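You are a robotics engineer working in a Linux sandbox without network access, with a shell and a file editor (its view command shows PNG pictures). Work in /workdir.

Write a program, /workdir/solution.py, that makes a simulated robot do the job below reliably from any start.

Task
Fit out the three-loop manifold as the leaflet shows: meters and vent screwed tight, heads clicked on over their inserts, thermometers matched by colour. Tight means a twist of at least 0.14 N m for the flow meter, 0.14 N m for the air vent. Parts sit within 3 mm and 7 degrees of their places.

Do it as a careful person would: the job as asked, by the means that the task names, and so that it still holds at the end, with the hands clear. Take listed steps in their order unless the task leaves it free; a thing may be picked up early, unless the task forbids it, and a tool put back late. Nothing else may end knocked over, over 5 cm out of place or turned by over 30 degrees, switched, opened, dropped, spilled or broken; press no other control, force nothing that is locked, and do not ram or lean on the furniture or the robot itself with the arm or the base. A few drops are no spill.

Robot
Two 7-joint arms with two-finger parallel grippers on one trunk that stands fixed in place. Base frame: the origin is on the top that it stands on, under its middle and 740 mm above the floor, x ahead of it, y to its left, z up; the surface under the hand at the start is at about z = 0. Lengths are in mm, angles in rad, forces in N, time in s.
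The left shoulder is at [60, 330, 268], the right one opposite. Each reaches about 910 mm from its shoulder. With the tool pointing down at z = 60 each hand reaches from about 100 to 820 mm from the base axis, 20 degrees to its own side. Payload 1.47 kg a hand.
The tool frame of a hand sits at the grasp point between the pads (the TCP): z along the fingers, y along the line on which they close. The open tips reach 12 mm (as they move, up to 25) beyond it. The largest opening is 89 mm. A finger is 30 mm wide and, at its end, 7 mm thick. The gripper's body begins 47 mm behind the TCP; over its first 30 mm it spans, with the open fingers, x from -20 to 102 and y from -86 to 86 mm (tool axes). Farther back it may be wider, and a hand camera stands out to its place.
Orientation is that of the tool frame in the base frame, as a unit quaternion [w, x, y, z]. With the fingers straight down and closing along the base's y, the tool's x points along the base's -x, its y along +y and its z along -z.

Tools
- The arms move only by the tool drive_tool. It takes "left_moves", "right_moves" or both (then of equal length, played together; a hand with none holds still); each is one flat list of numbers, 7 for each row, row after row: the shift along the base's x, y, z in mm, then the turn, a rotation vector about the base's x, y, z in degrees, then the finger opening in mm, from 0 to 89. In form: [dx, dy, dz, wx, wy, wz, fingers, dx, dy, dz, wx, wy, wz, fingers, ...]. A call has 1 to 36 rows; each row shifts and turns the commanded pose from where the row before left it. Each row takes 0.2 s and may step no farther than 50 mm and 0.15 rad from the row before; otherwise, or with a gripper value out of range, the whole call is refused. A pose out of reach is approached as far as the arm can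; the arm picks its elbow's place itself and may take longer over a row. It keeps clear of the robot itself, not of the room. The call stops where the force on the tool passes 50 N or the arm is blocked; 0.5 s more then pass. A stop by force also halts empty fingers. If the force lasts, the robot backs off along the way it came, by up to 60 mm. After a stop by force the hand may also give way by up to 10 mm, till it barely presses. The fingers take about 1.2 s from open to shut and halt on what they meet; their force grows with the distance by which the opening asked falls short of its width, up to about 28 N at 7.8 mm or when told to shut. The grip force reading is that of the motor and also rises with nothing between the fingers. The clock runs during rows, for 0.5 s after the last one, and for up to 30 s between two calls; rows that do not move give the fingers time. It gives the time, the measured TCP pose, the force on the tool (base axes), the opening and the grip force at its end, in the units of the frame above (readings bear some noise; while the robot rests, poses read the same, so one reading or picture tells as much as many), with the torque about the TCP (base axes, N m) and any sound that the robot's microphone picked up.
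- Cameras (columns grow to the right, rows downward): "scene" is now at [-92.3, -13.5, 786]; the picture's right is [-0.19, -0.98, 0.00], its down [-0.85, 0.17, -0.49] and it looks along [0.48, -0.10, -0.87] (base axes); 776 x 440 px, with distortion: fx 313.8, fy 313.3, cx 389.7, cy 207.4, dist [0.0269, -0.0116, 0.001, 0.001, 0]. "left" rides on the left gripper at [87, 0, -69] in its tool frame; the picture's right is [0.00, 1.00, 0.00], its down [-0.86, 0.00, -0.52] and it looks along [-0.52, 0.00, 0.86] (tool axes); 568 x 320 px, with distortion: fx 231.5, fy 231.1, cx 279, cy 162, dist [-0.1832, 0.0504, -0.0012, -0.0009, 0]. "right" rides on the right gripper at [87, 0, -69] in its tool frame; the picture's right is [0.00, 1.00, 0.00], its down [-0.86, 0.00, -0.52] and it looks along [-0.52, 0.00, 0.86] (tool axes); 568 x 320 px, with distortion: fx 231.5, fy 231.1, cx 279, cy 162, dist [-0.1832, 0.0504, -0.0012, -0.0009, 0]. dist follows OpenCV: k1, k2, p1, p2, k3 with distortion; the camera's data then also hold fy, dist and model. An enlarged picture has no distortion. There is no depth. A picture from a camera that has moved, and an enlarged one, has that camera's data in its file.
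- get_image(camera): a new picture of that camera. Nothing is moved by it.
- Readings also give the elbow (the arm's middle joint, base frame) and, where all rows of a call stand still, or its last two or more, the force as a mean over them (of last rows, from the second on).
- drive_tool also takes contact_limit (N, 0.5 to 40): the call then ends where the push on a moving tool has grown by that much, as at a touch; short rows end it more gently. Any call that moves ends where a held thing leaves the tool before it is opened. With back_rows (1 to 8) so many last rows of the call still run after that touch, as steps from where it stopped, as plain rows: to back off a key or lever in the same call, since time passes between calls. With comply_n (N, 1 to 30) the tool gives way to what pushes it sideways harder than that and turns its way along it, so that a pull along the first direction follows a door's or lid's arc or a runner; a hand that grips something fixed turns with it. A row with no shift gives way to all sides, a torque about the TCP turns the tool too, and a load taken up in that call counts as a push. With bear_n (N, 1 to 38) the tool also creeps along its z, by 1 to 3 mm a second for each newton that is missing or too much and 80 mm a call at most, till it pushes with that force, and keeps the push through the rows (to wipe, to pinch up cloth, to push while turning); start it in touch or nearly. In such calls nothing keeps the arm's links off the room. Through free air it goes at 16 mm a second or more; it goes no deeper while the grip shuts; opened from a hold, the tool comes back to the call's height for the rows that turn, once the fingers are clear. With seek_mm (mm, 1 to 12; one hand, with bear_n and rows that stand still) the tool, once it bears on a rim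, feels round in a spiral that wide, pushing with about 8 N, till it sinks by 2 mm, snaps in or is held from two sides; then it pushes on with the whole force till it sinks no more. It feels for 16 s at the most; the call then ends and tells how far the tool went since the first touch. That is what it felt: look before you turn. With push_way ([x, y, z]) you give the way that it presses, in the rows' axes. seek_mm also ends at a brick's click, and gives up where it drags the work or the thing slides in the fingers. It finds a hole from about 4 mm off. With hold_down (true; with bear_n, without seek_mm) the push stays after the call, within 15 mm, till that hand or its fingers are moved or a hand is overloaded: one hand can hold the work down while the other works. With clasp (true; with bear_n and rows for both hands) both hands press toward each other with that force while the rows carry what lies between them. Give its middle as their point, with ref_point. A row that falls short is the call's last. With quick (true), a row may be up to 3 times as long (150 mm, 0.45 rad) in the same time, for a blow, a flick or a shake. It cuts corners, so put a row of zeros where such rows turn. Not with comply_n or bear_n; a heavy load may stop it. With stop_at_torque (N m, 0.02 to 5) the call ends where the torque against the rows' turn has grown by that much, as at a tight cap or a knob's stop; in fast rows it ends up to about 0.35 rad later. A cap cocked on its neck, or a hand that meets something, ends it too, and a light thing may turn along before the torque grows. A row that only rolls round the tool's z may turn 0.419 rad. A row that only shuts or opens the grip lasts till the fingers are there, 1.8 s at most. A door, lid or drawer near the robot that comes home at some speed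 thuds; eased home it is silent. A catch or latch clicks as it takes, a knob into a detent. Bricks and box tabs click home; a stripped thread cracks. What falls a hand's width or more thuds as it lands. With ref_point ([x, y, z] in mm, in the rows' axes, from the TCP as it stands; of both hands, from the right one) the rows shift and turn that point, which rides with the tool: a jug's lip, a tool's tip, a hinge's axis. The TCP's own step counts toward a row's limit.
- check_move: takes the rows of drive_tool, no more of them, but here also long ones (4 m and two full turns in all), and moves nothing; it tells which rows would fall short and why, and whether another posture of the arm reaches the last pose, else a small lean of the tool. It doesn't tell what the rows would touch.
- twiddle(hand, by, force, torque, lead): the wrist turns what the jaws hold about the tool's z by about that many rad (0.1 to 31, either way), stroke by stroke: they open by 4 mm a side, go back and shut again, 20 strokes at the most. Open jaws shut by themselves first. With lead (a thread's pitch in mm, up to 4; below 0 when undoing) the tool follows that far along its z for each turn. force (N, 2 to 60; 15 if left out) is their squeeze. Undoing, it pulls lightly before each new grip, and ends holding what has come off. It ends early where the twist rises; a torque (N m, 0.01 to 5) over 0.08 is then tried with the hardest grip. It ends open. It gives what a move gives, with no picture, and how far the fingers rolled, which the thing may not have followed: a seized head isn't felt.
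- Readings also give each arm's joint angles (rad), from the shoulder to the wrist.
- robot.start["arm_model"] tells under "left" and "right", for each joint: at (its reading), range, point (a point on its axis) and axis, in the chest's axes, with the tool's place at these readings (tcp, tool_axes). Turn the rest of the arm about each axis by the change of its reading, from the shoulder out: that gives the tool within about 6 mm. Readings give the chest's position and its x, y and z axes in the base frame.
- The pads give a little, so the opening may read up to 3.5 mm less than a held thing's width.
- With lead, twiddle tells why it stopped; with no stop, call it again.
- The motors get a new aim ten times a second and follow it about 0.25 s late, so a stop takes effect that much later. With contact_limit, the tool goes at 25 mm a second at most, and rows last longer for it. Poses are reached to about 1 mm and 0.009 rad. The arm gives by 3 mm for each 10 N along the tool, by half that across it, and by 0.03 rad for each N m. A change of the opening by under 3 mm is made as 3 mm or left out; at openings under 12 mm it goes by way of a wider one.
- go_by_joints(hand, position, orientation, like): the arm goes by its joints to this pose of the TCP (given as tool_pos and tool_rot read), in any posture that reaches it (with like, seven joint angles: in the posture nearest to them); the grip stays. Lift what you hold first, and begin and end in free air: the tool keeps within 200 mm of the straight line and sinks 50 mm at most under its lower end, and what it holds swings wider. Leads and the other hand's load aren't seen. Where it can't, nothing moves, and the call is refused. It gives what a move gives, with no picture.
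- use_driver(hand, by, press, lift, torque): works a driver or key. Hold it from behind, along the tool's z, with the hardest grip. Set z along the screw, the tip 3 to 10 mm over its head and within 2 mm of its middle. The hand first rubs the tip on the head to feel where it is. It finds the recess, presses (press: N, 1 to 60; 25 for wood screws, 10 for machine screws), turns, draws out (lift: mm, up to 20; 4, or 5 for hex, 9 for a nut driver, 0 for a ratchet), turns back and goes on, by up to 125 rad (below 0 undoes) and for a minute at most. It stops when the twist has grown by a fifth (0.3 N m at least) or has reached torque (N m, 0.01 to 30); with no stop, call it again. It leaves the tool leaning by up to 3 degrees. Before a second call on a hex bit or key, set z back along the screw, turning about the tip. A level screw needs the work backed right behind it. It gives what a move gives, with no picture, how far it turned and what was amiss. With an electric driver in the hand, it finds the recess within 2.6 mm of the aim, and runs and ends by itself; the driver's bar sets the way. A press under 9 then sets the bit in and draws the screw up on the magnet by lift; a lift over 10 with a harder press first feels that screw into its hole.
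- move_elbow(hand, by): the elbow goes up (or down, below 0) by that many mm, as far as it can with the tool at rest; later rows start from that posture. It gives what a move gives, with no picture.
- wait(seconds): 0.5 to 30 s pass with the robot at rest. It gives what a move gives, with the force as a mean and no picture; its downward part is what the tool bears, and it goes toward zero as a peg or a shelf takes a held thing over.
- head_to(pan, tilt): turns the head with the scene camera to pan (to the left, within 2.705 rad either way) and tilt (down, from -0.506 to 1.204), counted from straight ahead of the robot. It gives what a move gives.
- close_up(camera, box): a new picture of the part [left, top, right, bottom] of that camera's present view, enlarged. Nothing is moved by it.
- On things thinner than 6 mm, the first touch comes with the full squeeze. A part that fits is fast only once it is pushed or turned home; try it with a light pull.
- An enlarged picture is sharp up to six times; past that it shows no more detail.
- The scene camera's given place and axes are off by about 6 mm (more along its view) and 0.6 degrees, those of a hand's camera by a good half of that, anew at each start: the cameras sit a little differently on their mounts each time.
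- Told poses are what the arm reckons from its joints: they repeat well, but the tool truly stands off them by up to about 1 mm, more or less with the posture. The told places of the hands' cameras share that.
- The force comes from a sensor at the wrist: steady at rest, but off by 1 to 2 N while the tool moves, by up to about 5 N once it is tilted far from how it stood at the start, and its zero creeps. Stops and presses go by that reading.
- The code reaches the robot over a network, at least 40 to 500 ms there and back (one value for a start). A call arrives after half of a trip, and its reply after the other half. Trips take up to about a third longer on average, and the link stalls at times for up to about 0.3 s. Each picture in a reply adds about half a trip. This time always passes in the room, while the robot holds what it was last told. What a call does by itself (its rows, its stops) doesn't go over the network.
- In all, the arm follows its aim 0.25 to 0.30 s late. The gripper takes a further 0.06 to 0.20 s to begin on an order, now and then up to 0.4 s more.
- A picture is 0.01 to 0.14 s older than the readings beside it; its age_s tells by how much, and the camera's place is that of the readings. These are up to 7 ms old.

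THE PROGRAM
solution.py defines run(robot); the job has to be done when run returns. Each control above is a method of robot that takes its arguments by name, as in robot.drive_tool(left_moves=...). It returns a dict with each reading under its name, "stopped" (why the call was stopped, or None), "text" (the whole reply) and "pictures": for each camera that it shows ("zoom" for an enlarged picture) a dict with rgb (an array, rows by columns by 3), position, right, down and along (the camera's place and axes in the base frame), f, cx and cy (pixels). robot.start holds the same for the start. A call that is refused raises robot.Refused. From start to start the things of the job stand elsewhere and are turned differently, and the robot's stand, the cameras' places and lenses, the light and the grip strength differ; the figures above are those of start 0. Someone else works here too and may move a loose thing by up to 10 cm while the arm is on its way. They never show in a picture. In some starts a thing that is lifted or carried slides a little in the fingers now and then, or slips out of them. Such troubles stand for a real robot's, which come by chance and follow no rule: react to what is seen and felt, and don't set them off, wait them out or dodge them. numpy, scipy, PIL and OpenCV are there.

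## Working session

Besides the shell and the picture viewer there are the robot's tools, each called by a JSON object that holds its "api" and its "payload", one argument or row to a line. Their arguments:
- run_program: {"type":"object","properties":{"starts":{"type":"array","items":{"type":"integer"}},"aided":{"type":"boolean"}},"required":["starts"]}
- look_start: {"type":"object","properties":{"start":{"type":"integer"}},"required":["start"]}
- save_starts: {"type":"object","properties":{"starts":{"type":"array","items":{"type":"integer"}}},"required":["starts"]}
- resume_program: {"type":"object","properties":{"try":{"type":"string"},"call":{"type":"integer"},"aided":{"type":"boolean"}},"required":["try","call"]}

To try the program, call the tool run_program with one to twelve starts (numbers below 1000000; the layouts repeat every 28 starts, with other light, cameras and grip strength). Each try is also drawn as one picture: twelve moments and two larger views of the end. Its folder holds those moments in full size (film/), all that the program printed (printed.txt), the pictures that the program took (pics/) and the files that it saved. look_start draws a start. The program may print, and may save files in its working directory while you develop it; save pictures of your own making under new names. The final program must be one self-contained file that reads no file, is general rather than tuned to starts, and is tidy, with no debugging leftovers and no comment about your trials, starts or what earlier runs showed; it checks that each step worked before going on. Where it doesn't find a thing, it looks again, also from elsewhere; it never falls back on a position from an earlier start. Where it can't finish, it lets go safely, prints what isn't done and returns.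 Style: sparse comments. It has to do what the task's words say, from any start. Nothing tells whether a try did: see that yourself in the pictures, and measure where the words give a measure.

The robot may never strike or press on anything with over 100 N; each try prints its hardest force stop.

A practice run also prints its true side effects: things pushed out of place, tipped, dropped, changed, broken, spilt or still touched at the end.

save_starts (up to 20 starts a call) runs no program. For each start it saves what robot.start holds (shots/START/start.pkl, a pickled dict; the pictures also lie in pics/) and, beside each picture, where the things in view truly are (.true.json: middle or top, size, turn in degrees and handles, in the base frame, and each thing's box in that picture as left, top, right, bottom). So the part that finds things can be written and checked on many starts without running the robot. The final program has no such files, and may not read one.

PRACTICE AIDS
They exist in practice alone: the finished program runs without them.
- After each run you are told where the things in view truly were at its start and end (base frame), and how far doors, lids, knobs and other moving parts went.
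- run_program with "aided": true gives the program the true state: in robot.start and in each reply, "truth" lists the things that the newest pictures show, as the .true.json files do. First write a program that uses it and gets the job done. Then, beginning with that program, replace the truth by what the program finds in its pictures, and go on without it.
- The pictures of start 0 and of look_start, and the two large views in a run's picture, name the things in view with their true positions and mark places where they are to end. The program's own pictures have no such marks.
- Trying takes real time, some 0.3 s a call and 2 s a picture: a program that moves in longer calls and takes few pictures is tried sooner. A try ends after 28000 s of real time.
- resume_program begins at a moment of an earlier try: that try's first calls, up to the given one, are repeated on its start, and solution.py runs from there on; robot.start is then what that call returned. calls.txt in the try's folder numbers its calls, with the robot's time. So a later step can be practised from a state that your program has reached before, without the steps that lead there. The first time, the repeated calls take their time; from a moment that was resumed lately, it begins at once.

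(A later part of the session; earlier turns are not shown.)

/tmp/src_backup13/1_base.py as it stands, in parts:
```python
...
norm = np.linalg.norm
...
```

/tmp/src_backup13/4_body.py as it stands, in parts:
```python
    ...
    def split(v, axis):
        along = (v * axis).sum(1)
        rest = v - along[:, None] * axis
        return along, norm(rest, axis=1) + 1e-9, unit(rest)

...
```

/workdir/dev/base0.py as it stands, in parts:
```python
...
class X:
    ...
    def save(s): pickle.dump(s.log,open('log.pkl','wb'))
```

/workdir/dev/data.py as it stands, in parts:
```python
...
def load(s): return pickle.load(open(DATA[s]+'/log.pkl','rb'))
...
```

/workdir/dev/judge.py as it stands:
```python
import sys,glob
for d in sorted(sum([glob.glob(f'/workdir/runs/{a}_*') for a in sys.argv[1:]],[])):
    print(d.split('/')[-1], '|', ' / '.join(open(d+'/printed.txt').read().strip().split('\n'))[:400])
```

{"api": "run_program", "payload": {
  "starts": [620,621,622,623,624,625,626,627,628,629,630,631]
}}

```text
start 620: the program ran to its end; ended at 1941 s after 907 calls; force stops 1, the hardest at 50 N; side effects: none; picture: runs/060_start620/film.png
truly, at the start (base frame, mm): valve insert middle [201.0, 109.0, 15.0], turned 114.0 degrees; valve insert middle [275.0, 76.0, 15.0], turned 158.0 degrees; valve insert middle [331.0, 113.0, 15.0], turned -123.0 degrees; blue thermometer middle [162.0, 170.0, 18.0], turned 116.0 degrees; red thermometer middle [327.0, 246.0, 22.0], turned -94.0 degrees; actuator head middle [364.0, -649.0, 20.0], turned 158.0 degrees; flow meter middle [206.0, -545.0, 14.0], turned -93.0 degrees; actuator head middle [335.0, -563.0, 27.0], turned -88.0 degrees; flow meter middle [265.0, -415.0, 14.0], turned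 -17.0 degrees; actuator head middle [122.0, -523.0, 20.0], turned -13.0 degrees; flow meter middle [328.0, -451.0, 14.0], turned -104.0 degrees; air vent middle [396.0, -424.0, 16.0], turned 88.0 degrees; manifold leaflet middle [543.0, -95.0, 133.0], turned -101.0 degrees; valve holder middle [296.0, 218.0, 12.0], turned -94.0 degrees; staple carton middle [570.0, 300.0, 35.0], turned -78.0 degrees
truly, at the end (base frame, mm): valve insert middle [244.0, -129.0, 80.0], turned 129.0 degrees; blue thermometer middle [244.0, -58.0, 78.0], turned 97.0 degrees; red thermometer middle [336.0, -58.0, 97.0], turned 38.0 degrees; actuator head middle [244.0, -130.0, 91.0], turned 119.0 degrees; flow meter middle [336.0, -195.0, 115.0], turned -32.0 degrees; actuator head middle [244.0, -260.0, 91.0], turned -41.0 degrees; flow meter middle [336.0, -130.0, 115.0], turned 29.0 degrees; actuator head middle [244.0, -195.0, 91.0], turned -76.0 degrees; flow meter middle [336.0, -260.0, 115.0], turned -93.0 degrees; air vent middle [336.0, -323.0, 114.0], turned 80.0 degrees
valve insert: the right hand did not get up: stopped in row 4 (right hand): the held thing left the tool
valve insert: it slipped out of the fingers
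The manifold is fitted out.

start 621: the program ran to its end; ended at 1952 s after 833 calls; force stops 1, the hardest at 50 N; side effects: none; picture: runs/060_start621/film.png
truly, at the start (base frame, mm): valve insert middle [173.0, 73.0, 15.0], turned 113.0 degrees; valve insert middle [265.0, 62.0, 15.0], turned -110.0 degrees; valve insert middle [324.0, 31.0, 15.0], turned 74.0 degrees; blue thermometer middle [102.0, 31.0, 18.0], turned -9.0 degrees; red thermometer middle [238.0, 231.0, 18.0], turned -20.0 degrees; actuator head middle [297.0, -755.0, 20.0], turned 68.0 degrees; flow meter middle [71.0, -507.0, 14.0], turned 173.0 degrees; actuator head middle [212.0, -730.0, 20.0], turned 142.0 degrees; flow meter middle [197.0, -441.0, 14.0], turned -96.0 degrees; actuator head middle [111.0, -652.0, 20.0], turned -3.0 degrees; flow meter middle [270.0, -628.0, 14.0], turned -86.0 degrees; air vent middle [316.0, -689.0, 16.0], turned 38.0 degrees; manifold leaflet middle [498.0, -109.0, 133.0], turned -81.0 degrees; meter holder middle [270.0, -491.0, 12.0], turned -97.0 degrees; valve holder middle [240.0, 150.0, 12.0], turned -90.0 degrees
truly, at the end (base frame, mm): valve insert middle [194.0, -180.0, 80.0], turned -150.0 degrees; valve insert middle [194.0, -245.0, 81.0], turned 127.0 degrees; blue thermometer middle [194.0, -108.0, 78.0], turned -9.0 degrees; red thermometer middle [286.0, -108.0, 98.0], turned -148.0 degrees; actuator head middle [194.0, -310.0, 91.0], turned -15.0 degrees; flow meter middle [286.0, -180.0, 115.0], turned 31.0 degrees; actuator head middle [194.0, -180.0, 91.0], turned 120.0 degrees; flow meter middle [286.0, -310.0, 115.0], turned -31.0 degrees; actuator head middle [194.0, -245.0, 91.0],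 turned 90.0 degrees; flow meter middle [286.0, -245.0, 115.0], turned -111.0 degrees; air vent middle [286.0, -373.0, 114.0], turned -43.0 degrees
The manifold is fitted out.

start 622: the program ran to its end; ended at 2323 s after 959 calls; force stops 0; side effects: none; picture: runs/060_start622/film.png
truly, at the start (base frame, mm): valve insert middle [122.0, 150.0, 15.0], turned -89.0 degrees; valve insert middle [208.0, 8.0, 15.0], turned 83.0 degrees; valve insert middle [345.0, 109.0, 15.0], turned -84.0 degrees; blue thermometer middle [190.0, 180.0, 22.0], turned -90.0 degrees; red thermometer middle [270.0, 180.0, 22.0], turned -90.0 degrees; actuator head middle [367.0, -657.0, 20.0], turned 88.0 degrees; flow meter middle [116.0, -476.0, 14.0], turned 0.0 degrees; actuator head middle [274.0, -668.0, 27.0], turned -72.0 degrees; flow meter middle [241.0, -489.0, 14.0], turned -98.0 degrees; actuator head middle [65.0, -640.0, 20.0], turned -149.0 degrees; flow meter middle [285.0, -483.0, 14.0], turned -178.0 degrees; air vent middle [358.0, -502.0, 16.0], turned 95.0 degrees; meter holder middle [260.0, -545.0, 12.0], turned -90.0 degrees; manifold leaflet middle [530.0, -205.0, 133.0], turned -109.0 degrees; valve holder middle [240.0, 150.0, 12.0], turned -90.0 degrees
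truly, at the end (base frame, mm): valve insert middle [194.0, -310.0, 80.0], turned 26.0 degrees; valve insert middle [194.0, -245.0, 80.0], turned -68.0 degrees; blue thermometer middle [194.0, -108.0, 78.0], turned -102.0 degrees; red thermometer middle [286.0, -108.0, 98.0], turned 147.0 degrees; actuator head middle [194.0, -245.0, 91.0], turned 94.0 degrees; flow meter middle [286.0, -180.0, 115.0], turned 43.0 degrees; actuator head middle [194.0, -310.0, 91.0], turned -7.0 degrees; flow meter middle [286.0, -245.0, 115.0], turned -18.0 degrees; actuator head middle [194.0, -180.0, 91.0], turned 0.0 degrees; flow meter middle [286.0, -310.0, 115.0], turned 3.0 degrees; air vent middle [286.0, -373.0, 114.0], turned -31.0 degrees; meter holder middle [260.0, -545.0, 12.0], turned -90.0 degrees
actuator head: it is no longer where it was
The manifold is fitted out.

start 623: the program ran to its end; ended at 1796 s after 834 calls; force stops 1, the hardest at 50 N; side effects: none; picture: runs/060_start623/film.png
truly, at the start (base frame, mm): valve insert middle [126.0, 98.0, 12.0], turned -119.0 degrees; valve insert middle [226.0, 46.0, 15.0], turned -104.0 degrees; valve insert middle [282.0, 24.0, 15.0], turned 86.0 degrees; blue thermometer middle [62.0, 180.0, 18.0], turned 85.0 degrees; red thermometer middle [271.0, 251.0, 18.0], turned 58.0 degrees; actuator head middle [340.0, -635.0, 27.0], turned -90.0 degrees; flow meter middle [88.0, -590.0, 14.0], turned 121.0 degrees; actuator head middle [202.0, -627.0, 20.0], turned -150.0 degrees; flow meter middle [228.0, -545.0, 45.0], turned -90.0 degrees; actuator head middle [-2.0, -581.0, 20.0], turned -6.0 degrees; flow meter middle [272.0, -483.0, 14.0], turned 61.0 degrees; air vent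 middle [334.0, -593.0, 16.0], turned -170.0 degrees; manifold leaflet middle [536.0, -211.0, 133.0], turned -104.0 degrees; valve holder middle [240.0, 150.0, 12.0], turned -90.0 degrees; meter holder middle [260.0, -545.0, 12.0], turned -90.0 degrees; staple carton middle [520.0, 250.0, 35.0], turned -78.0 degrees
truly, at the end (base frame, mm): valve insert middle [195.0, -310.0, 80.0], turned 54.0 degrees; blue thermometer middle [194.0, -108.0, 78.0], turned -54.0 degrees; red thermometer middle [286.0, -107.0, 98.0], turned -9.0 degrees; actuator head middle [194.0, -310.0, 91.0], turned -16.0 degrees; flow meter middle [286.0, -180.0, 115.0], turned 147.0 degrees; actuator head middle [194.0, -245.0, 91.0], turned 90.0 degrees; flow meter middle [286.0, -310.0, 115.0], turned -38.0 degrees; actuator head middle [194.0, -180.0, 91.0], turned 120.0 degrees; flow meter middle [286.0, -245.0, 115.0], turned 26.0 degrees; air vent middle [286.0, -373.0, 114.0], turned -6.0 degrees
The manifold is fitted out.

start 624: the program ran to its end; ended at 2071 s after 934 calls; force stops 0; side effects: none; picture: runs/060_start624/film.png
truly, at the start (base frame, mm): valve insert middle [172.0, 203.0, 15.0], turned -62.0 degrees; valve insert middle [285.0, 104.0, 11.0], turned 180.0 degrees; valve insert middle [367.0, 116.0, 15.0], turned -145.0 degrees; blue thermometer middle [240.0, 230.0, 22.0], turned -90.0 degrees; red thermometer middle [446.0, 248.0, 18.0], turned 169.0 degrees; actuator head middle [391.0, -572.0, 20.0], turned -62.0 degrees; flow meter middle [167.0, -568.0, 14.0], turned 67.0 degrees; actuator head middle [320.0, -643.0, 20.0], turned -2.0 degrees; flow meter middle [152.0, -391.0, 13.0], turned -94.0 degrees; actuator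 head middle [122.0, -645.0, 20.0], turned -168.0 degrees; flow meter middle [213.0, -410.0, 13.0], turned -162.0 degrees; air vent middle [360.0, -404.0, 16.0], turned -81.0 degrees; manifold leaflet middle [626.0, -84.0, 133.0], turned -94.0 degrees
truly, at the end (base frame, mm): valve insert middle [244.0, -195.0, 80.0], turned -83.0 degrees; blue thermometer middle [244.0, -58.0, 78.0], turned -137.0 degrees; red thermometer middle [336.0, -57.0, 98.0], turned -28.0 degrees; actuator head middle [244.0, -130.0, 91.0], turned 105.0 degrees; flow meter middle [336.0, -130.0, 115.0], turned 23.0 degrees; actuator head middle [244.0, -260.0, 91.0], turned -75.0 degrees; flow meter middle [336.0, -195.0, 115.0], turned -16.0 degrees; actuator head middle [244.0, -195.0, 91.0], turned 90.0 degrees; flow meter middle [336.0, -260.0, 115.0], turned 26.0 degrees; air vent middle [336.0, -323.0, 114.0], turned -50.0 degrees
The manifold is fitted out.

start 625: the program ran to its end; ended at 2055 s after 949 calls; force stops 0; side effects: none; picture: runs/060_start625/film.png
truly, at the start (base frame, mm): valve insert middle [155.0, 151.0, 15.0], turned -95.0 degrees; valve insert middle [359.0, 48.0, 12.0], turned -34.0 degrees; valve insert middle [488.0, 92.0, 15.0], turned 69.0 degrees; blue thermometer middle [247.0, 198.0, 20.0], turned 88.0 degrees; red thermometer middle [425.0, 265.0, 18.0], turned -138.0 degrees; actuator head middle [382.0, -563.0, 27.0], turned -122.0 degrees; flow meter middle [208.0, -420.0, 14.0], turned 146.0 degrees; actuator head middle [284.0, -630.0, 20.0], turned 154.0 degrees; flow meter middle [293.0, -438.0, 13.0], turned -93.0 degrees; actuator head middle [161.0, -572.0, 20.0], turned 62.0 degrees; flow meter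 middle [338.0, -495.0, 45.0], turned -90.0 degrees; air vent middle [285.0, -273.0, 30.0], turned 143.0 degrees; valve holder middle [359.0, 136.0, 12.0], turned -96.0 degrees; manifold leaflet middle [600.0, -202.0, 133.0], turned -93.0 degrees
truly, at the end (base frame, mm): valve insert middle [244.0, -259.0, 81.0], turned -72.0 degrees; valve insert middle [244.0, -195.0, 80.0], turned 2.0 degrees; blue thermometer middle [244.0, -58.0, 78.0], turned 179.0 degrees; red thermometer middle [336.0, -57.0, 98.0], turned 79.0 degrees; actuator head middle [244.0, -260.0, 91.0], turned -87.0 degrees; flow meter middle [336.0, -130.0, 115.0], turned -61.0 degrees; actuator head middle [244.0, -195.0, 91.0], turned 108.0 degrees; flow meter middle [336.0, -195.0, 115.0], turned 40.0 degrees; actuator head middle [244.0, -130.0, 91.0], turned 120.0 degrees; flow meter middle [336.0, -260.0, 115.0], turned 47.0 degrees; air vent middle [336.0, -323.0, 114.0], turned -52.0 degrees
valve insert: the fingers shut to 0 mm, not on the part as planned
The manifold is fitted out.

start 626: the program ran to its end; ended at 1760 s after 885 calls; force stops 1, the hardest at 51 N; side effects: none; picture: runs/060_start626/film.png
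truly, at the start (base frame, mm): valve insert middle [160.0, 69.0, 15.0], turned 10.0 degrees; valve insert middle [231.0, 71.0, 15.0], turned -15.0 degrees; valve insert middle [408.0, 85.0, 11.0], turned 73.0 degrees; blue thermometer middle [148.0, 172.0, 18.0], turned -138.0 degrees; red thermometer middle [303.0, 258.0, 13.0], turned -121.0 degrees; actuator head middle [355.0, -639.0, 20.0], turned 155.0 degrees; flow meter middle [157.0, -478.0, 14.0], turned -94.0 degrees; actuator head middle [255.0, -668.0, 20.0], turned 141.0 degrees; flow meter middle [241.0, -496.0, 14.0], turned -64.0 degrees; actuator head middle [43.0, -652.0, 20.0], turned -101.0 degrees; flow meter middle [335.0, -502.0, 14.0], turned -70.0 degrees; air vent middle [376.0, -448.0, 16.0], turned 42.0 degrees; manifold leaflet middle [570.0, -81.0, 133.0], turned -87.0 degrees; staple carton middle [520.0, 250.0, 35.0], turned -78.0 degrees; valve holder middle [301.0, 178.0, 12.0], turned -106.0 degrees
truly, at the end (base frame, mm): valve insert middle [194.0, -309.0, 80.0], turned -27.0 degrees; blue thermometer middle [194.0, -108.0, 78.0], turned -66.0 degrees; red thermometer middle [286.0, -108.0, 98.0], turned -11.0 degrees; actuator head middle [194.0, -310.0, 91.0], turned -27.0 degrees; flow meter middle [286.0, -180.0, 115.0], turned 28.0 degrees; actuator head middle [194.0, -180.0, 91.0], turned 134.0 degrees; flow meter middle [286.0, -245.0, 115.0], turned 52.0 degrees; actuator head middle [194.0, -245.0, 91.0], turned 106.0 degrees; flow meter middle [286.0, -310.0, 115.0], turned -82.0 degrees; air vent middle [286.0, -373.0, 114.0], turned 3.0 degrees
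The manifold is fitted out.

start 627: the program ran to its end; ended at 1765 s after 806 calls; force stops 0; side effects: none; picture: runs/060_start627/film.png
truly, at the start (base frame, mm): valve insert middle [268.0, 385.0, 15.0], turned 70.0 degrees; valve insert middle [259.0, 452.0, 27.0], turned -90.0 degrees; valve insert middle [407.0, 432.0, 15.0], turned 51.0 degrees; blue thermometer middle [142.0, 485.0, 20.0], turned -87.0 degrees; red thermometer middle [292.0, 589.0, 18.0], turned -16.0 degrees; actuator head middle [378.0, -399.0, 20.0], turned 176.0 degrees; flow meter middle [160.0, -110.0, 14.0], turned 49.0 degrees; actuator head middle [262.0, -354.0, 20.0], turned 2.0 degrees; flow meter middle [314.0, -181.0, 14.0], turned -30.0 degrees; actuator head middle [187.0, -237.0, 20.0], turned 90.0 degrees; flow meter middle [332.0, -120.0, 45.0], turned -89.0 degrees; air vent middle [396.0, -282.0, 16.0], turned -158.0 degrees; manifold leaflet middle [638.0, 157.0, 133.0], turned -95.0 degrees; meter holder middle [304.0, -120.0, 12.0], turned -89.0 degrees; valve holder middle [258.0, 488.0, 12.0], turned -90.0 degrees; pipe coil middle [590.0, -300.0, 24.0], turned -90.0 degrees
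truly, at the end (base frame, mm): valve insert middle [244.0, 170.0, 80.0], turned -25.0 degrees; valve insert middle [244.0, 105.0, 80.0], turned -131.0 degrees; blue thermometer middle [244.0, 242.0, 78.0], turned 0.0 degrees; red thermometer middle [336.0, 242.0, 98.0], turned -146.0 degrees; actuator head middle [244.0, 40.0, 91.0], turned -143.0 degrees; flow meter middle [336.0, 105.0, 115.0], turned -26.0 degrees; actuator head middle [244.0, 170.0, 91.0], turned 15.0 degrees; flow meter middle [336.0, 170.0, 115.0], turned 31.0 degrees; actuator head middle [244.0, 105.0, 91.0], turned -179.0 degrees; flow meter middle [336.0, 40.0, 115.0], turned -168.0 degrees; air vent middle [336.0, -23.0, 114.0], turned 1.0 degrees
The manifold is fitted out.

start 628: the program ran to its end; ended at 1935 s after 902 calls; force stops 0; side effects: none; picture: runs/060_start628/film.png
truly, at the start (base frame, mm): valve insert middle [177.0, 466.0, 15.0], turned 45.0 degrees; valve insert middle [305.0, 462.0, 27.0], turned -90.0 degrees; valve insert middle [382.0, 400.0, 15.0], turned -15.0 degrees; blue thermometer middle [167.0, 563.0, 18.0], turned 138.0 degrees; red thermometer middle [351.0, 581.0, 18.0], turned -7.0 degrees; actuator head middle [396.0, -268.0, 27.0], turned -51.0 degrees; flow meter middle [184.0, -140.0, 14.0], turned -87.0 degrees; actuator head middle [277.0, -268.0, 20.0], turned -158.0 degrees; flow meter middle [291.0, -114.0, 13.0], turned -3.0 degrees; actuator head middle [134.0, -228.0, 20.0], turned 71.0 degrees; flow meter middle [332.0, -167.0, 45.0], turned -88.0 degrees; air vent middle [377.0, -124.0, 16.0], turned -92.0 degrees; manifold leaflet middle [605.0, 99.0, 133.0], turned -88.0 degrees; meter holder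 middle [304.0, -168.0, 12.0], turned -88.0 degrees
truly, at the end (base frame, mm): valve insert middle [244.0, 170.0, 80.0], turned -93.0 degrees; valve insert middle [244.0, 105.0, 80.0], turned 101.0 degrees; valve insert middle [244.0, 40.0, 80.0], turned 16.0 degrees; blue thermometer middle [244.0, 242.0, 78.0], turned 105.0 degrees; red thermometer middle [336.0, 242.0, 98.0], turned 122.0 degrees; actuator head middle [244.0, 105.0, 91.0], turned 19.0 degrees; flow meter middle [336.0, 40.0, 115.0], turned -16.0 degrees; actuator head middle [244.0, 40.0, 91.0], turned -94.0 degrees; flow meter middle [336.0, 105.0, 115.0], turned -114.0 degrees; actuator head middle [244.0, 170.0, 91.0], turned -167.0 degrees; flow meter middle [336.0, 170.0, 115.0], turned -31.0 degrees; air vent middle [336.0, -23.0, 114.0], turned 137.0 degrees
actuator head: the left arm cannot come down at [121. -36.  35.]
actuator head: the left arm cannot come down at [122. -36.  35.]
The manifold is fitted out.

start 629: the program ran to its end; ended at 1795 s after 840 calls; force stops 0; side effects: none; picture: runs/060_start629/film.png
truly, at the start (base frame, mm): valve insert middle [176.0, 25.0, 15.0], turned -32.0 degrees; valve insert middle [254.0, 125.0, 27.0], turned -89.0 degrees; valve insert middle [354.0, 108.0, 15.0], turned -109.0 degrees; blue thermometer middle [98.0, 157.0, 18.0], turned -114.0 degrees; red thermometer middle [213.0, 251.0, 20.0], turned 6.0 degrees; actuator head middle [334.0, -684.0, 20.0], turned -10.0 degrees; flow meter middle [99.0, -581.0, 14.0], turned 71.0 degrees; actuator head middle [246.0, -713.0, 20.0], turned 162.0 degrees; flow meter middle [153.0, -631.0, 13.0], turned 1.0 degrees; actuator head middle [119.0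, -704.0, 20.0], turned 108.0 degrees; flow meter middle [261.0, -462.0, 14.0], turned -140.0 degrees; air vent middle [256.0, -608.0, 16.0], turned -152.0 degrees; manifold leaflet middle [593.0, -174.0, 133.0], turned -87.0 degrees; staple carton middle [520.0, 250.0, 35.0], turned -78.0 degrees; valve holder middle [253.0, 161.0, 12.0], turned -89.0 degrees; meter holder middle [261.0, -535.0, 12.0], turned -88.0 degrees
truly, at the end (base frame, mm): valve insert middle [194.0, -245.0, 80.0], turned 103.0 degrees; blue thermometer middle [194.0, -108.0, 78.0], turned -62.0 degrees; red thermometer middle [286.0, -108.0, 98.0], turned 21.0 degrees; actuator head middle [194.0, -310.0, 91.0], turned -75.0 degrees; flow meter middle [286.0, -180.0, 115.0], turned 28.0 degrees; actuator head middle [194.0, -245.0, 91.0], turned 75.0 degrees; flow meter middle [286.0, -245.0, 115.0], turned -63.0 degrees; actuator head middle [194.0, -180.0, 91.0], turned 131.0 degrees; flow meter middle [286.0, -310.0, 115.0], turned -13.0 degrees; air vent middle [286.0, -373.0, 114.0], turned -174.0 degrees
air vent: the fingers do not get round it
air vent: it is not in its port
The manifold is fitted out.

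start 630: the program ran to its end; ended at 2147 s after 1038 calls; force stops 0; side effects: none; picture: runs/060_start630/film.png
truly, at the start (base frame, mm): valve insert middle [211.0, 68.0, 15.0], turned 79.0 degrees; valve insert middle [269.0, 74.0, 15.0], turned -157.0 degrees; valve insert middle [361.0, 89.0, 15.0], turned 176.0 degrees; blue thermometer middle [262.0, 231.0, 22.0], turned -91.0 degrees; red thermometer middle [427.0, 195.0, 20.0], turned -87.0 degrees; actuator head middle [331.0, -601.0, 20.0], turned -104.0 degrees; flow meter middle [144.0, -535.0, 14.0], turned 137.0 degrees; actuator head middle [223.0, -727.0, 20.0], turned -128.0 degrees; flow meter middle [266.0, -439.0, 45.0], turned -100.0 degrees; actuator head middle [104.0, -636.0, 20.0], turned 48.0 degrees; flow meter middle [310.0, -494.0, 14.0], turned -108.0 degrees; air vent middle [354.0, -406.0, 16.0], turned -124.0 degrees; manifold leaflet middle [564.0, -73.0, 133.0], turned -90.0 degrees
truly, at the end (base frame, mm): valve insert middle [244.0, -130.0, 80.0], turned 126.0 degrees; valve insert middle [244.0, -260.0, 80.0], turned 23.0 degrees; blue thermometer middle [244.0, -58.0, 78.0], turned -139.0 degrees; red thermometer middle [336.0, -58.0, 98.0], turned 121.0 degrees; actuator head middle [244.0, -195.0, 91.0], turned 90.0 degrees; flow meter middle [336.0, -130.0, 115.0], turned -83.0 degrees; actuator head middle [244.0, -130.0, 91.0], turned 12.0 degrees; flow meter middle [336.0, -260.0, 115.0], turned -124.0 degrees; actuator head middle [244.0, -260.0, 91.0], turned -71.0 degrees; flow meter middle [336.0, -195.0, 115.0], turned -33.0 degrees; air vent middle [336.0, -323.0, 114.0], turned -49.0 degrees
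air vent: the right hand did not get up: stopped in row 4 (right hand): the held thing left the tool
valve insert: the left hand did not get up: stopped in row 6 (left hand): the held thing left the tool
actuator head: it slipped out of the fingers
The manifold is fitted out.

start 631: the program ran to its end; ended at 2236 s after 962 calls; force stops 1, the hardest at 50 N; side effects: none; picture: runs/060_start631/film.png
truly, at the start (base frame, mm): valve insert middle [126.0, 456.0, 15.0], turned -29.0 degrees; valve insert middle [190.0, 391.0, 15.0], turned 68.0 degrees; valve insert middle [298.0, 474.0, 15.0], turned -66.0 degrees; blue thermometer middle [69.0, 533.0, 18.0], turned -65.0 degrees; red thermometer middle [240.0, 605.0, 21.0], turned 107.0 degrees; actuator head middle [383.0, -389.0, 20.0], turned 81.0 degrees; flow meter middle [143.0, -211.0, 14.0], turned 103.0 degrees; actuator head middle [292.0, -247.0, 20.0], turned -160.0 degrees; flow meter middle [227.0, -141.0, 45.0], turned -87.0 degrees; actuator head middle [265.0, -323.0, 20.0], turned -145.0 degrees; flow meter middle [245.0, -102.0, 14.0], turned -96.0 degrees; air vent middle [350.0, -134.0, 44.0], turned -87.0 degrees; manifold leaflet middle [601.0, 212.0, 133.0], turned -77.0 degrees; meter holder middle [259.0, -140.0, 12.0], turned -87.0 degrees
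truly, at the end (base frame, mm): valve insert middle [244.0, 105.0, 80.0], turned -88.0 degrees; valve insert middle [244.0, 170.0, 80.0], turned -48.0 degrees; valve insert middle [244.0, 40.0, 80.0], turned 30.0 degrees; blue thermometer middle [244.0, 242.0, 78.0], turned 91.0 degrees; red thermometer middle [336.0, 242.0, 98.0], turned 2.0 degrees; actuator head middle [244.0, 170.0, 91.0], turned 15.0 degrees; flow meter middle [336.0, 170.0, 115.0], turned -119.0 degrees; actuator head middle [244.0, 40.0, 91.0], turned -147.0 degrees; flow meter middle [336.0, 105.0, 115.0], turned -103.0 degrees; actuator head middle [244.0, 105.0, 91.0], turned 168.0 degrees; flow meter middle [336.0, 40.0, 115.0], turned -73.0 degrees; air vent middle [336.0, -23.0, 114.0], turned -121.0 degrees
valve insert: the fingers shut to 0 mm, not on the part as planned
The manifold is fitted out.
```

```bash
cd /workdir && cmp solution.py /tmp/final_v5.py && echo same_as_v5; ls runs | tail -14; ls runs/060_start620 runs/060_start620/film | head -40; python3 dev/judge.py 060 | head -80
```

```text
same_as_v5
059_start616
059_start617
060_start620
060_start621
060_start622
060_start623
060_start624
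060_start625
060_start626
060_start627
060_start628
060_start629
060_start630
060_start631
runs/060_start620:
calls.txt
film
film.png
pics
printed.txt
solution.py

runs/060_start620/film:
00_0s.png
01_38s.png
02_85s.png
03_124s.png
04_184s.png
05_378s.png
06_597s.png
07_1009s.png
08_1182s.png
09_1380s.png
10_1699s.png
11_1941s.png
060_start620 | valve insert: the right hand did not get up: stopped in row 4 (right hand): the held thing left the tool / valve insert: it slipped out of the fingers / The manifold is fitted out.
060_start621 | The manifold is fitted out.
060_start622 | actuator head: it is no longer where it was / The manifold is fitted out.
060_start623 | The manifold is fitted out.
060_start624 | The manifold is fitted out.
060_start625 | valve insert: the fingers shut to 0 mm, not on the part as planned / The manifold is fitted out.
060_start626 | The manifold is fitted out.
060_start627 | The manifold is fitted out.
060_start628 | actuator head: the left arm cannot come down at [121. -36.  35.] / actuator head: the left arm cannot come down at [122. -36.  35.] / The manifold is fitted out.
060_start629 | air vent: the fingers do not get round it / air vent: it is not in its port / The manifold is fitted out.
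060_start630 | air vent: the right hand did not get up: stopped in row 4 (right hand): the held thing left the tool / valve insert: the left hand did not get up: stopped in row 6 (left hand): the held thing left the tool / actuator head: it slipped out of the fingers / The manifold is fitted out.
060_start631 | valve insert: the fingers shut to 0 mm, not on the part as planned / The manifold is fitted out.
```

View /workdir/runs/060_start630/film.png

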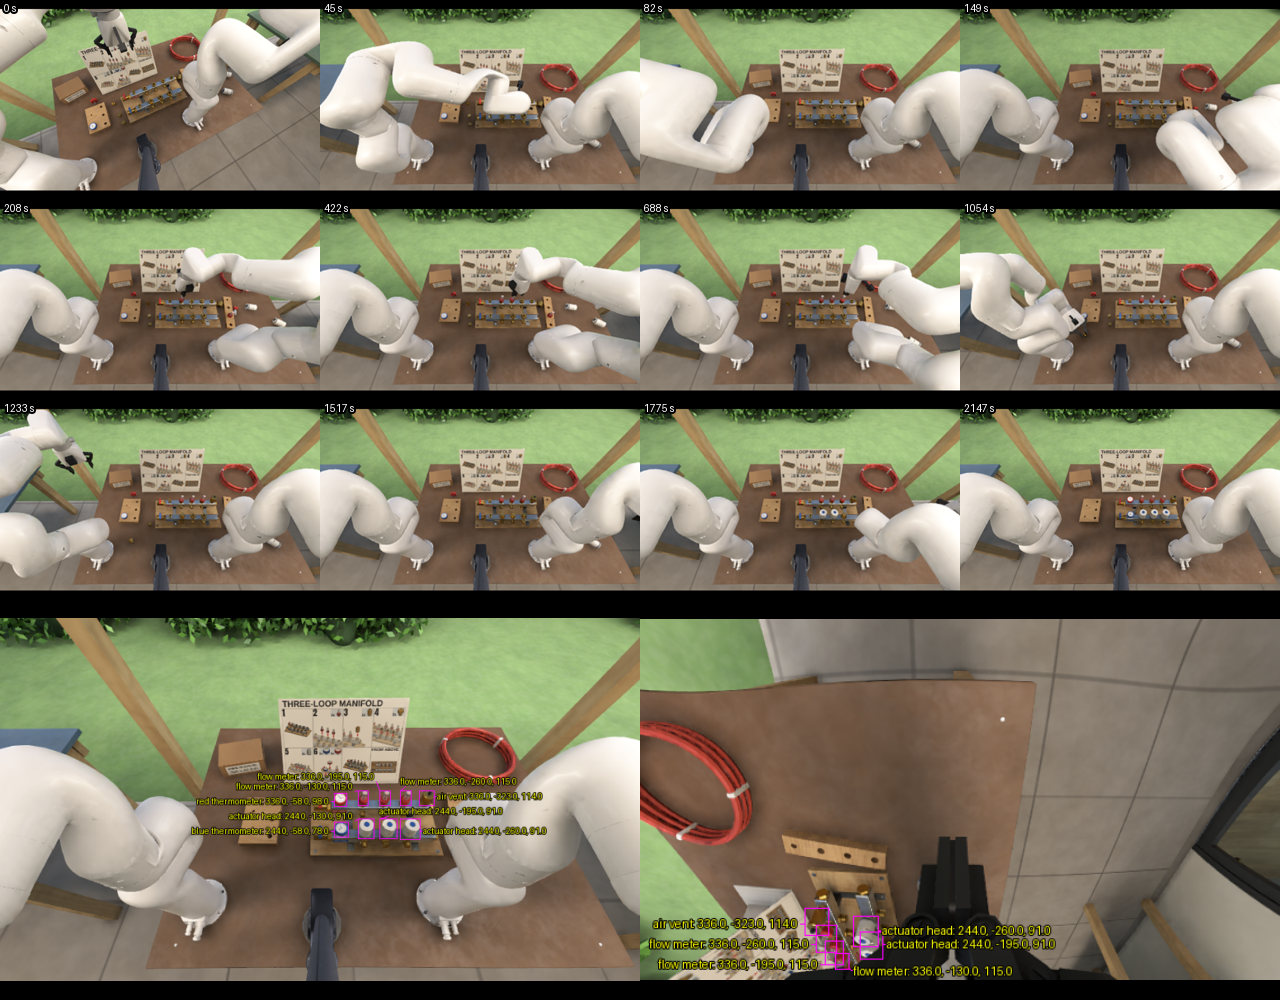

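```bash
cd /workdir && head -5 runs/060_start620/calls.txt | cut -c1-300; grep -n "twiddle\|stop_at_torque" runs/060_start620/calls.txt | cut -c1-260 | head -30; ls runs/060_start620/pics | wc -l; ls runs/060_start620/pics | tail -8; grep -n "TIGHT\|def tighten\|def screw\|def is_seated\|def seated\|def check\|def inspect" solution.py
```

```text
1 0.1 s check_move
2 4.6 s drive_tool
3 6.0 s go_by_joints
4 10.5 s drive_tool
5 11.8 s go_by_joints
135:135 278.4 s twiddle
136:136 302.6 s twiddle
183:183 455.2 s twiddle
184:184 478.0 s twiddle
255:255 674.2 s twiddle
256:256 696.6 s twiddle
357:357 957.8 s twiddle
358:358 982.5 s twiddle
208
930_zoom.json
930_zoom.png
936_zoom.json
936_zoom.png
942_zoom.json
942_zoom.png
949_zoom.json
949_zoom.png
1890:    def inspect(self, point):
1926:    def check(self, guess, least=CREDIBLE):
2304:    def screw(self, arm, port):
```

```bash
cd /workdir && sed -n '2120,2350p' solution.py
```

```text
        arm.missed.append(stand)
        arm.glide(stand.p + 12 * way_up(stand.R), stand.R, step=5, contact_limit=4)
        if arm.glide(stand.p - 6 * way_up(stand.R), step=1.2, contact_limit=3) and norm(arm.pose[0] - stand.p) < 5:
            foot, axes = grasp.hold.part_at(grasp.setting.p, grasp.setting.R)
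            shift = (foot - part.p) * (1, 1, 0)
            twist = between(unit(part.axis * (1, 1, 0)), unit(axes[:, 2] * (1, 1, 0)))
            p, R = arm.pose
            arm.glide(p - 1.5 * Z)
            arm.glide(part.p + shift + twist @ (p - part.p) - 2 * Z, twist @ R, step=3, contact_limit=10)
            self.bench.parts.remove(part)
            self.bench.parts.append(replace(part, p=part.p + shift, axis=twist @ part.axis))
        arm.withdraw()

    def take(self, part, grasp):
        bench, arm, hold, stand = self.bench, grasp.arm, grasp.hold, grasp.stand
        arm.grip(grasp.opening)
        arm.hover(stand)
        seen = refine(part, [arm.view(part.middle, 55)], bench.obstacles(part))
        shift = (seen.middle - part.middle) @ stand.R[:, 1]
        if (seen.score < 0.25 and part.failures < 3) or abs(shift) > 4:
            raise Trouble("it is no longer where it was")
        target = stand.p + stand.R[:, 1] * shift * (seen.score > 0.4) * 0.7
        arm.glide(target + stand.rise * (way_up(stand.R) + arm.lean), stand.R)
        if arm.glide(target, step=3, contact_limit=4) and norm(arm.pose[0] - target) > 2.5:
            arm.missed.append(stand)
            raise Trouble("the fingers met something on their way down")
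        gap = arm.grip(0)
        if not (hold.width - 4 < gap < hold.width + 2 if hold.is_firm else gap > 8):
            arm.missed += [stand] * (gap > 2.5)
            arm.grip(max(grasp.opening, gap + 4))
            raise Trouble(f"the fingers shut to {gap:.0f} mm, not on the part as planned")
        p, R = arm.pose
        miss = (p - stand.p) @ R * (1, 0, 1)
        arm.hold = replace(hold, p=hold.p + hold.R @ miss)
        bench.parts.remove(part)
        if grasp.slide is not None and not self.ease_out(arm, part, grasp.slide):
            arm.missed.append(stand)
            self.lower(arm, vec(*arm.pose[0][:2], p[2] - 2))
            raise Trouble("it is caught under something")
        arm.withdraw()

    def ease_out(self, arm, part, slide):
        """Slides a gripped part out from under what overhangs it and raises it; tells whether it came free."""
        p, R = arm.pose
        arm.glide(p + HOIST * Z, step=1.5, contact_limit=4)
        arm.glide(slid(p[None], part.middle, slide[None])[0, 0] + HOIST * Z, spin(2, slide[2]) @ R, step=3,
                  contact_limit=6)
        return not arm.glide(arm.pose[0] + 45 * way_up(arm.pose[1]), step=3, contact_limit=6)

    # ------------------------------------------------------------ carrying and putting

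    def still_holds(self, arm):
        if arm.hold and arm.gap < arm.hold.width - 4:
            self.bench.link.call("wait", seconds=1)
            if arm.gap < 2.5:
                self.bench.last_seen[arm.hold.kind] = arm.pose[0]
                arm.hold = None
            else:
                arm.hold = replace(arm.hold, width=arm.gap, is_firm=False)
        return arm.hold is not None

    def measure_hold(self, arm, may_twist=True):
        """Checks how the part sits in the fingers; tells how far its foot has strayed from what was thought."""
        if not self.still_holds(arm):
            raise Trouble("it slipped out of the fingers")
        before = self.held_part(arm)
        if arm.hold.is_firm:
            arm.hold = fit_hold(arm.hold, arm.view(before.middle, 45), *arm.pose, may_twist)
        return norm(self.held_part(arm).p - before.p)

    def held_part(self, arm):
        foot, axes = arm.hold.part_at(*arm.pose)
        return Part(arm.hold.kind, foot, axes[:, 2], CREDIBLE + 0.2)

    def carry(self, arm, goals, stand):
        """Brings the held part over the stand, or else over the best of the goals that the arm gets to."""
        for _ in range(4):
            stand = stand or Planner(arm, self.bench.obstacles(), goals).setting(arm.hold)
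            if stand.p is None:
                break
            with suppress(Trouble):
                arm.hover(stand)
                return stand
            self.measure_hold(arm)
            stand = None
        raise Trouble("it cannot be brought to its place as it is held")

    def let_go(self, arm):
        arm.hold = None
        arm.grip(min(arm.gap + RELEASE, WIDEST))

    def lower(self, arm, target):
        """Lowers the held part until it bears on something, and leaves it there."""
        arm.above = arm.above or arm.pose[0][2]
        arm.glide(target, step=2, contact_limit=3)
        if self.still_holds(arm):
            self.bench.parts.append(self.held_part(arm))
            self.let_go(arm)
        arm.withdraw()

    def put_down(self, arm, stand=None):
        arm.withdraw()
        if self.measure_hold(arm) > 4:
            stand = None
        planner, = self.table_planners(self.held_part(arm), self.bench.obstacles(), [arm])
        stand = self.carry(arm, planner.goals, stand)
        arm.glide(stand.p + 22 * way_up(stand.R), stand.R, step=10, contact_limit=5)
        self.lower(arm, stand.p - 20 * way_up(stand.R))

    def set_in(self, arm, port, stand):
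        """Puts the held part into the mouth of its port and lets go."""
        kind, goals = port.kind, port_goals(port.foot(port.kind.entry))
        self.carry(arm, goals, stand if self.measure_hold(arm) < 4 else None)
        for _ in range(4):
            if not arm.hold.is_firm:
                break
            stopped = arm.glide(*line_up(arm, arm.hold, port.foot(-APPROACH)), step=10, contact_limit=5)
            if self.measure_hold(arm, may_twist=False) > 4:
                self.carry(arm, goals, None)
            elif not stopped and self.enter(arm, port):
                if kind is INSERT and not self.press_in(arm, port):
                    arm.feel_round()
                    self.press_in(arm, port)
                port.fill(kind.entry)
                self.let_go(arm)
                return arm.withdraw()
        raise Trouble("it does not go into the port")

    def enter(self, arm, port):
        """Lowers the held part into the mouth, feeling round for it if need be; tells whether it is in."""
        def is_in(depth):
            *aside, height = self.held_part(arm).p - port.mouth
            is_beside = port.kind in THREADED and norm(aside) > 5
            return arm.gap < 2.5 or (height < -depth and not is_beside)

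        arm.glide(*line_up(arm, arm.hold, port.foot(4 - APPROACH)), step=3)
        arm.glide(arm.pose[0] - (APPROACH + port.kind.entry) * Z, step=1.8, contact_limit=3)
        arm.push(9, 7)
        if not is_in(port.kind.caught + 2 * (port.kind in THREADED)):
            arm.feel_round()
        return is_in(port.kind.caught)

    def press_in(self, arm, port):
        """Presses the held part deeper into its port; tells whether it sank, as it does not on the rim."""
        height = self.held_part(arm).p[2]
        arm.press(22, height - port.foot(port.kind.seat + 1)[2])
        return self.held_part(arm).p[2] < height - 1

    # ------------------------------------------------------------ fastening

    def come_over(self, port):
        """Brings a hand over the part in a port; gives its arm and the way in which it is to touch the part."""
        bench, kind = self.bench, port.kind
        goals = port_goals(port.foot(kind.seat))
        ways = [(top_hold(kind), touches(kind)[0])] if kind in THREADED else [(t, t) for t in touches(kind)]
        for _ in range(4):
            planners = [Planner(arm, bench.obstacles(port.part), goals) for arm in bench.arms_for(port.mouth)]
            choices = [(planner.setting(hold), planner.arm, touch) for planner in planners for hold, touch in ways]
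            stand, arm, touch = min(choices, key=lambda way: way[0].cost + 0.7 * way[1].is_parked + way[2].cost)
            if stand.p is None:
                break
            with suppress(Trouble):
                arm.grip(touch.width)
                arm.hover(stand)
                return arm, touch
        raise Trouble("no hand gets over its port")

    def feel(self, arm, port, touch):
        """Sets the finger tips on the part in a port; tells how far it stands above its seat."""
        seated, R = line_up(arm, touch, port.foot(port.kind.seat))
        above = seated + (port.kind.seat + 10) * Z
        if arm.pose[0][2] < above[2] - 3:
            arm.glide(vec(*arm.pose[0][:2], above[2]), step=8)
        arm.glide(above, R, step=12, contact_limit=4)
        arm.grip(touch.width)
        arm.glide(seated - 6 * Z, step=1.5, contact_limit=2.5)
        excess = arm.pose[0][2] - seated[2]
        if excess < -4:
            port.part = None
            self.bench.last_seen[port.kind] = port.mouth
            raise Trouble("it is not in its port")
        port.fill(port.kind.seat - excess)
        return excess

    def screw(self, arm, port):
        """Turns the part in a port until it is tight."""
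        hold = top_hold(port.kind)
        arm.glide(arm.pose[0] + 7 * Z)
        arm.grip(hold.width + 13)
        target = port.part.p + hold.p
        if arm.glide(target, step=3, contact_limit=4) and norm(arm.pose[0] - target) > 2.5:
            raise Trouble("the fingers do not get round it")
        for _ in range(4):
            reply = self.bench.link.call("twiddle", hand=arm.hand, by=25, force=15, torque=TWIST, lead=LEAD)
            arm.opening = arm.gap
            if "rose to the torque" in reply["text"]:
                return
        raise Trouble("it does not get tight")

    def fasten(self, port):
        """Screws or presses the part in a port home, and feels that it is."""
        arm, touch = self.come_over(port)
        excess = self.feel(arm, port, touch)
        if port.kind in THREADED:
            self.screw(arm, port)
            excess = self.feel(arm, port, touch)
        else:
            is_fast = port.kind is not HEAD
            for force in (34, 43) if port.kind in (INSERT, HEAD) else (6, 12):
                if excess > 1.2 or not is_fast:
                    is_fast |= arm.press(force, excess + 3)
                    excess = self.feel(arm, port, touch)
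        arm.withdraw()
        if excess > 2:
            raise Trouble(f"it stands {excess:.0f} mm above its seat")
        port.is_done = True


def run(robot):
    fitter = Fitter(robot)
    try:
        fitter.fit_out()
    except Trouble as trouble:
        print(f"Stopped: {trouble}")
        fitter.recover()
    for arm in fitter.bench.arms:
        with suppress(Trouble):
            arm.park()
    missing = [kind.name for k, (kind, _) in enumerate(PORTS)
               if not fitter.bench.ports or not fitter.bench.ports[k].is_done]
    print("Not done: " + ", ".join(missing) if missing else "The manifold is fitted out.")
```

```bash
cd /workdir && grep -n "^TWIST\|^LEAD" solution.py; for d in runs/060_start6*; do cmp -s $d/solution.py solution.py && s=same || s=DIFF; echo $d $s twiddles=$(grep -c twiddle $d/calls.txt) pics=$(ls $d/pics/*.png | wc -l) scene=$(ls $d/pics/*_scene.png | wc -l); done; ls runs/060_start623/pics/*.png | xargs -n1 basename | tr '\n' ' '; echo; cat runs/060_start623/pics/$(ls runs/060_start623/pics | grep zoom.json | tail -1); sed -n '1850,1925p' solution.py; grep -n "def fit_out" -A32 solution.py
```

```text
1970:TWIST, LEAD = 0.28, 1.5     # N m to which threads are tightened, mm per turn
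runs/060_start620 same twiddles=8 pics=104 scene=1
runs/060_start621 same twiddles=6 pics=92 scene=1
runs/060_start622 same twiddles=6 pics=102 scene=1
runs/060_start623 same twiddles=6 pics=91 scene=1
runs/060_start624 same twiddles=8 pics=100 scene=1
runs/060_start625 same twiddles=7 pics=105 scene=1
runs/060_start626 same twiddles=5 pics=97 scene=1
runs/060_start627 same twiddles=8 pics=89 scene=1
runs/060_start628 same twiddles=7 pics=101 scene=1
runs/060_start629 same twiddles=5 pics=95 scene=1
runs/060_start630 same twiddles=7 pics=124 scene=1
runs/060_start631 same twiddles=7 pics=110 scene=1
000_left.png 000_right.png 000_scene.png 013_zoom.png 022_zoom.png 028_zoom.png 031_zoom.png 035_zoom.png 038_zoom.png 042_zoom.png 046_zoom.png 050_zoom.png 053_zoom.png 057_zoom.png 067_zoom.png 070_zoom.png 074_zoom.png 079_zoom.png 082_zoom.png 087_zoom.png 090_zoom.png 094_zoom.png 098_zoom.png 102_zoom.png 109_zoom.png 115_zoom.png 128_zoom.png 161_zoom.png 164_zoom.png 169_zoom.png 175_zoom.png 190_zoom.png 193_zoom.png 209_zoom.png 215_zoom.png 221_zoom.png 255_zoom.png 258_zoom.png 263_zoom.png 268_zoom.png 275_zoom.png 301_zoom.png 304_zoom.png 309_zoom.png 330_zoom.png 334_zoom.png 341_zoom.png 346_zoom.png 357_zoom.png 390_zoom.png 394_zoom.png 409_zoom.png 414_zoom.png 423_zoom.png 471_zoom.png 474_zoom.png 488_zoom.png 494_zoom.png 502_zoom.png 547_zoom.png 550_zoom.png 564_zoom.png 570_zoom.png 578_zoom.png 619_zoom.png 623_zoom.png 629_zoom.png 634_zoom.png 644_zoom.png 677_zoom.png 681_zoom.png 685_zoom.png 688_zoom.png 694_zoom.png 699_zoom.png 712_zoom.png 742_zoom.png 746_zoom.png 753_zoom.png 758_zoom.png 765_zoom.png 797_zoom.png 800_zoom.png 814_zoom.png 819_zoom.png 827_zoom.png 851_zoom.png 855_zoom.png 860_zoom.png 865_zoom.png 871_zoom.png 
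{"position": [76.9, -108.9, 170.2], "right": [-0.0049, 1.0, 0.0031], "down": [0.5305, 0.0, 0.8476], "along": [0.8476, 0.0058, -0.5305], "f": 379.7, "cx": 282.4, "cy": 73.1, "age_s": 0.024}            gains = [table_gain(view, own * (1, 1, 0), self.fixtures() + TRUNK) for view in wide[arm]]
            arm.gain = np.nanmedian(gains, 0)
        spotted = p
        p, R, mounts = fit_manifold(close, p, R)
        self.manifold = [shape.moved(p, R) for shape in manifold_shapes()]
        self.clutter = [shape.moved(p - spotted, np.eye(3)) for shape in self.clutter]
        self.ports = [Port(kind, p + R @ mouth) for kind, mouth in PORTS]
        for arm, views in wide.items():
            arm.mount = mounts[arm.hand]
            for view in views:
                view.remount(arm.mount)
                view.balance(arm.gain)
        for half in HOLDERS:
            known = self.obstacles() + TRUNK
            found = [find_holder(half, views, known) for views in wide.values()]
            score, holder = max(found, key=lambda choice: choice[0])
            if score > 0.3:
                self.holders.append(holder)
        for views in wide.values():
            self.note(views)
        ys = [shape.centre[1] for shape in self.holders + self.manifold + TRUNK]
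        ys += [part.middle[1] for part in self.parts if part.score > CREDIBLE]
        self.span = min(ys) + 40, max(ys) - 40

    def note(self, views, near=None):
        """Takes in the parts that these views show; gives them."""
        found = find_parts(views, self.fixtures() + TRUNK, self.holders + self.manifold[:1], near)
        found = [part for part in found if distance(self.clutter + TRUNK, part.middle, 10) > 0]
        for old in list(self.parts):
            same = [new for new in found if norm(new.middle - old.middle) < (28 if new.kind is old.kind else 14)]
            for new in same:
                new.failures = old.failures
            if same and same[0].sightings < 2 and same[0].score < min(0.5, old.score):
                found.remove(same[0])
            elif same or (near and norm((old.middle - near[0])[:2]) < 70
                          and all(self.in_sight(view, old.middle[None])[0] for view in views)):
                self.parts.remove(old)
        self.parts += found
        return found

    def inspect(self, point):
        """Takes a close look at a place from two sides; gives the parts that are there."""
        for arm in self.arms_for(point):
            with suppress(Trouble):
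                views = [self.look(arm, point, 300, 85, (0, 20, 35))]
                views.append(self.look(arm, point, 290, 85, (22, 35, 0, 48), away=[views[0].eye]))
                break
        else:
            raise Trouble(f"no camera can be aimed at {point.round()}")
        for k, holder in enumerate(self.holders):
            if holder.distance(point[None])[0] < 70:
                known = [shape for shape in self.obstacles() + TRUNK if shape is not holder]
                score, found = find_holder(holder.half, views, known, holder)
                if score > 0.4:
                    self.holders[k] = found
        return self.note(views, (point, 110))

    def search(self, kind):
        """Looks over the table until a part of this kind turns up, first where one was last seen."""
        first = self.last_seen.get(kind, self.manifold[0].centre)
        cells = self.cells()
        slants = (0, 20, 35) if DICE.random() < 0.5 else (20, 35, 0)
        for radius in (140, 330, 2000):
            inside = norm((cells - first)[:, :2], axis=1) < radius
            ring, cells = cells[inside], cells[~inside]
            for arm in self.arms_for(first * (1, 1, 0)) if radius < 2000 else self.arms:
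                own = ring[ring[:, 1] * arm.side >= 0] if radius > 140 else ring
                for view in self.scan(arm, own, first, slants):
                    if any(part.kind is kind and part.score > 0.4 for part in self.note([view])):
                        return

    def promise(self, part):
        """How good a choice a part is to be taken next."""
        room = distance(self.obstacles(part) + TRUNK, part.middle, 60)
        return room + 300 * min(part.score, 0.55) - 40 * part.failures

2021:    def fit_out(self):
2022-        self.bench.take_stock()
2023-        for port in self.bench.ports:
2024-            self.complete(port)
2025-
2026-    def complete(self, port):
2027-        impasses = 0
2028-        for attempt in range(24):
2029-            try:
2030-                if port.part is None:
2031-                    self.fetch(port, attempt)
2032-                if port.part:
2033-                    return self.fasten(port)
2034-            except Trouble as trouble:
2035-                print(f"{port.kind.name}: {trouble}")
2036-                self.recover()
2037-                impasses += isinstance(trouble, Impasse)
2038-                if impasses == 5:
2039-                    break
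2040-        raise Trouble(f"the {port.kind.name} could not be fitted")
2041-
2042-    def recover(self):
2043-        """Leaves both hands empty and in free air."""
2044-        for arm in self.bench.arms:
2045-            for _ in range(3):
2046-                with suppress(Trouble):
2047-                    if self.still_holds(arm):
2048-                        self.put_down(arm)
2049-            with suppress(Trouble):
2050-                if arm.hold:
2051-                    self.lower(arm, arm.pose[0] * (1, 1, 0))
2052-                arm.withdraw()
2053-            arm.above = None
```

```bash
cd /workdir && cat > /tmp/ins_sheet.py <<'E'
import glob, json, numpy as np
from PIL import Image, ImageDraw
ports = {620:(244,-130),621:(194,-180),622:(194,-180),623:(194,-180),624:(244,-130),625:(244,-130),626:(194,-180),
         627:(244,170),628:(244,170),629:(194,-180),630:(244,-130),631:(244,170)}
S=210
sheet=Image.new('RGB',(6*S,6*S))
for i,(s,(x,y)) in enumerate(ports.items()):
    files=sorted(glob.glob(f'runs/060_start{s}/pics/*_zoom.json'),key=lambda f:int(f.split('/')[-1].split('_')[0]))
    for k in range(3):
        P=np.array([x,y-65*k,88.])
        best=None
        for f in files:
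            c=json.load(open(f)); d=P-np.array(c['position'])
            z=d@c['along']
            if z<30 or np.linalg.norm(d)>215: continue
            im=Image.open(f[:-4]+'png')
            u=c['cx']+c['f']*(d@c['right'])/z; v=c['cy']+c['f']*(d@c['down'])/z
            if abs(u/im.width-.5)<.16 and 0.2<v/im.height<1.15: best=(f,im,u,v)
        X,Y=(i%2*3+k)*S,(i//2)*S
        if best:
            f,im,u,v=best
            im=im.convert('RGB'); ImageDraw.Draw(im).ellipse([u-4,v-4,u+4,v+4],outline=(0,255,0))
            im.thumbnail((S,S)); sheet.paste(im,(X,Y))
            ImageDraw.Draw(sheet).text((X+2,Y+2),f"{s} p{k} {f.split('/')[-1][:4]}",fill=(255,255,0))
sheet.save('/tmp/ins_sheet.png')
E
python3 /tmp/ins_sheet.py && echo ok
```

```text
ok
```

```bash
cd /workdir && cmp solution.py /tmp/final_v5.py && echo same_as_v5; ls -l /tmp/ins_sheet.png
```

```text
same_as_v5
-rw-r--r-- 1 agent agent 1204705 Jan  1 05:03 /tmp/ins_sheet.png
```

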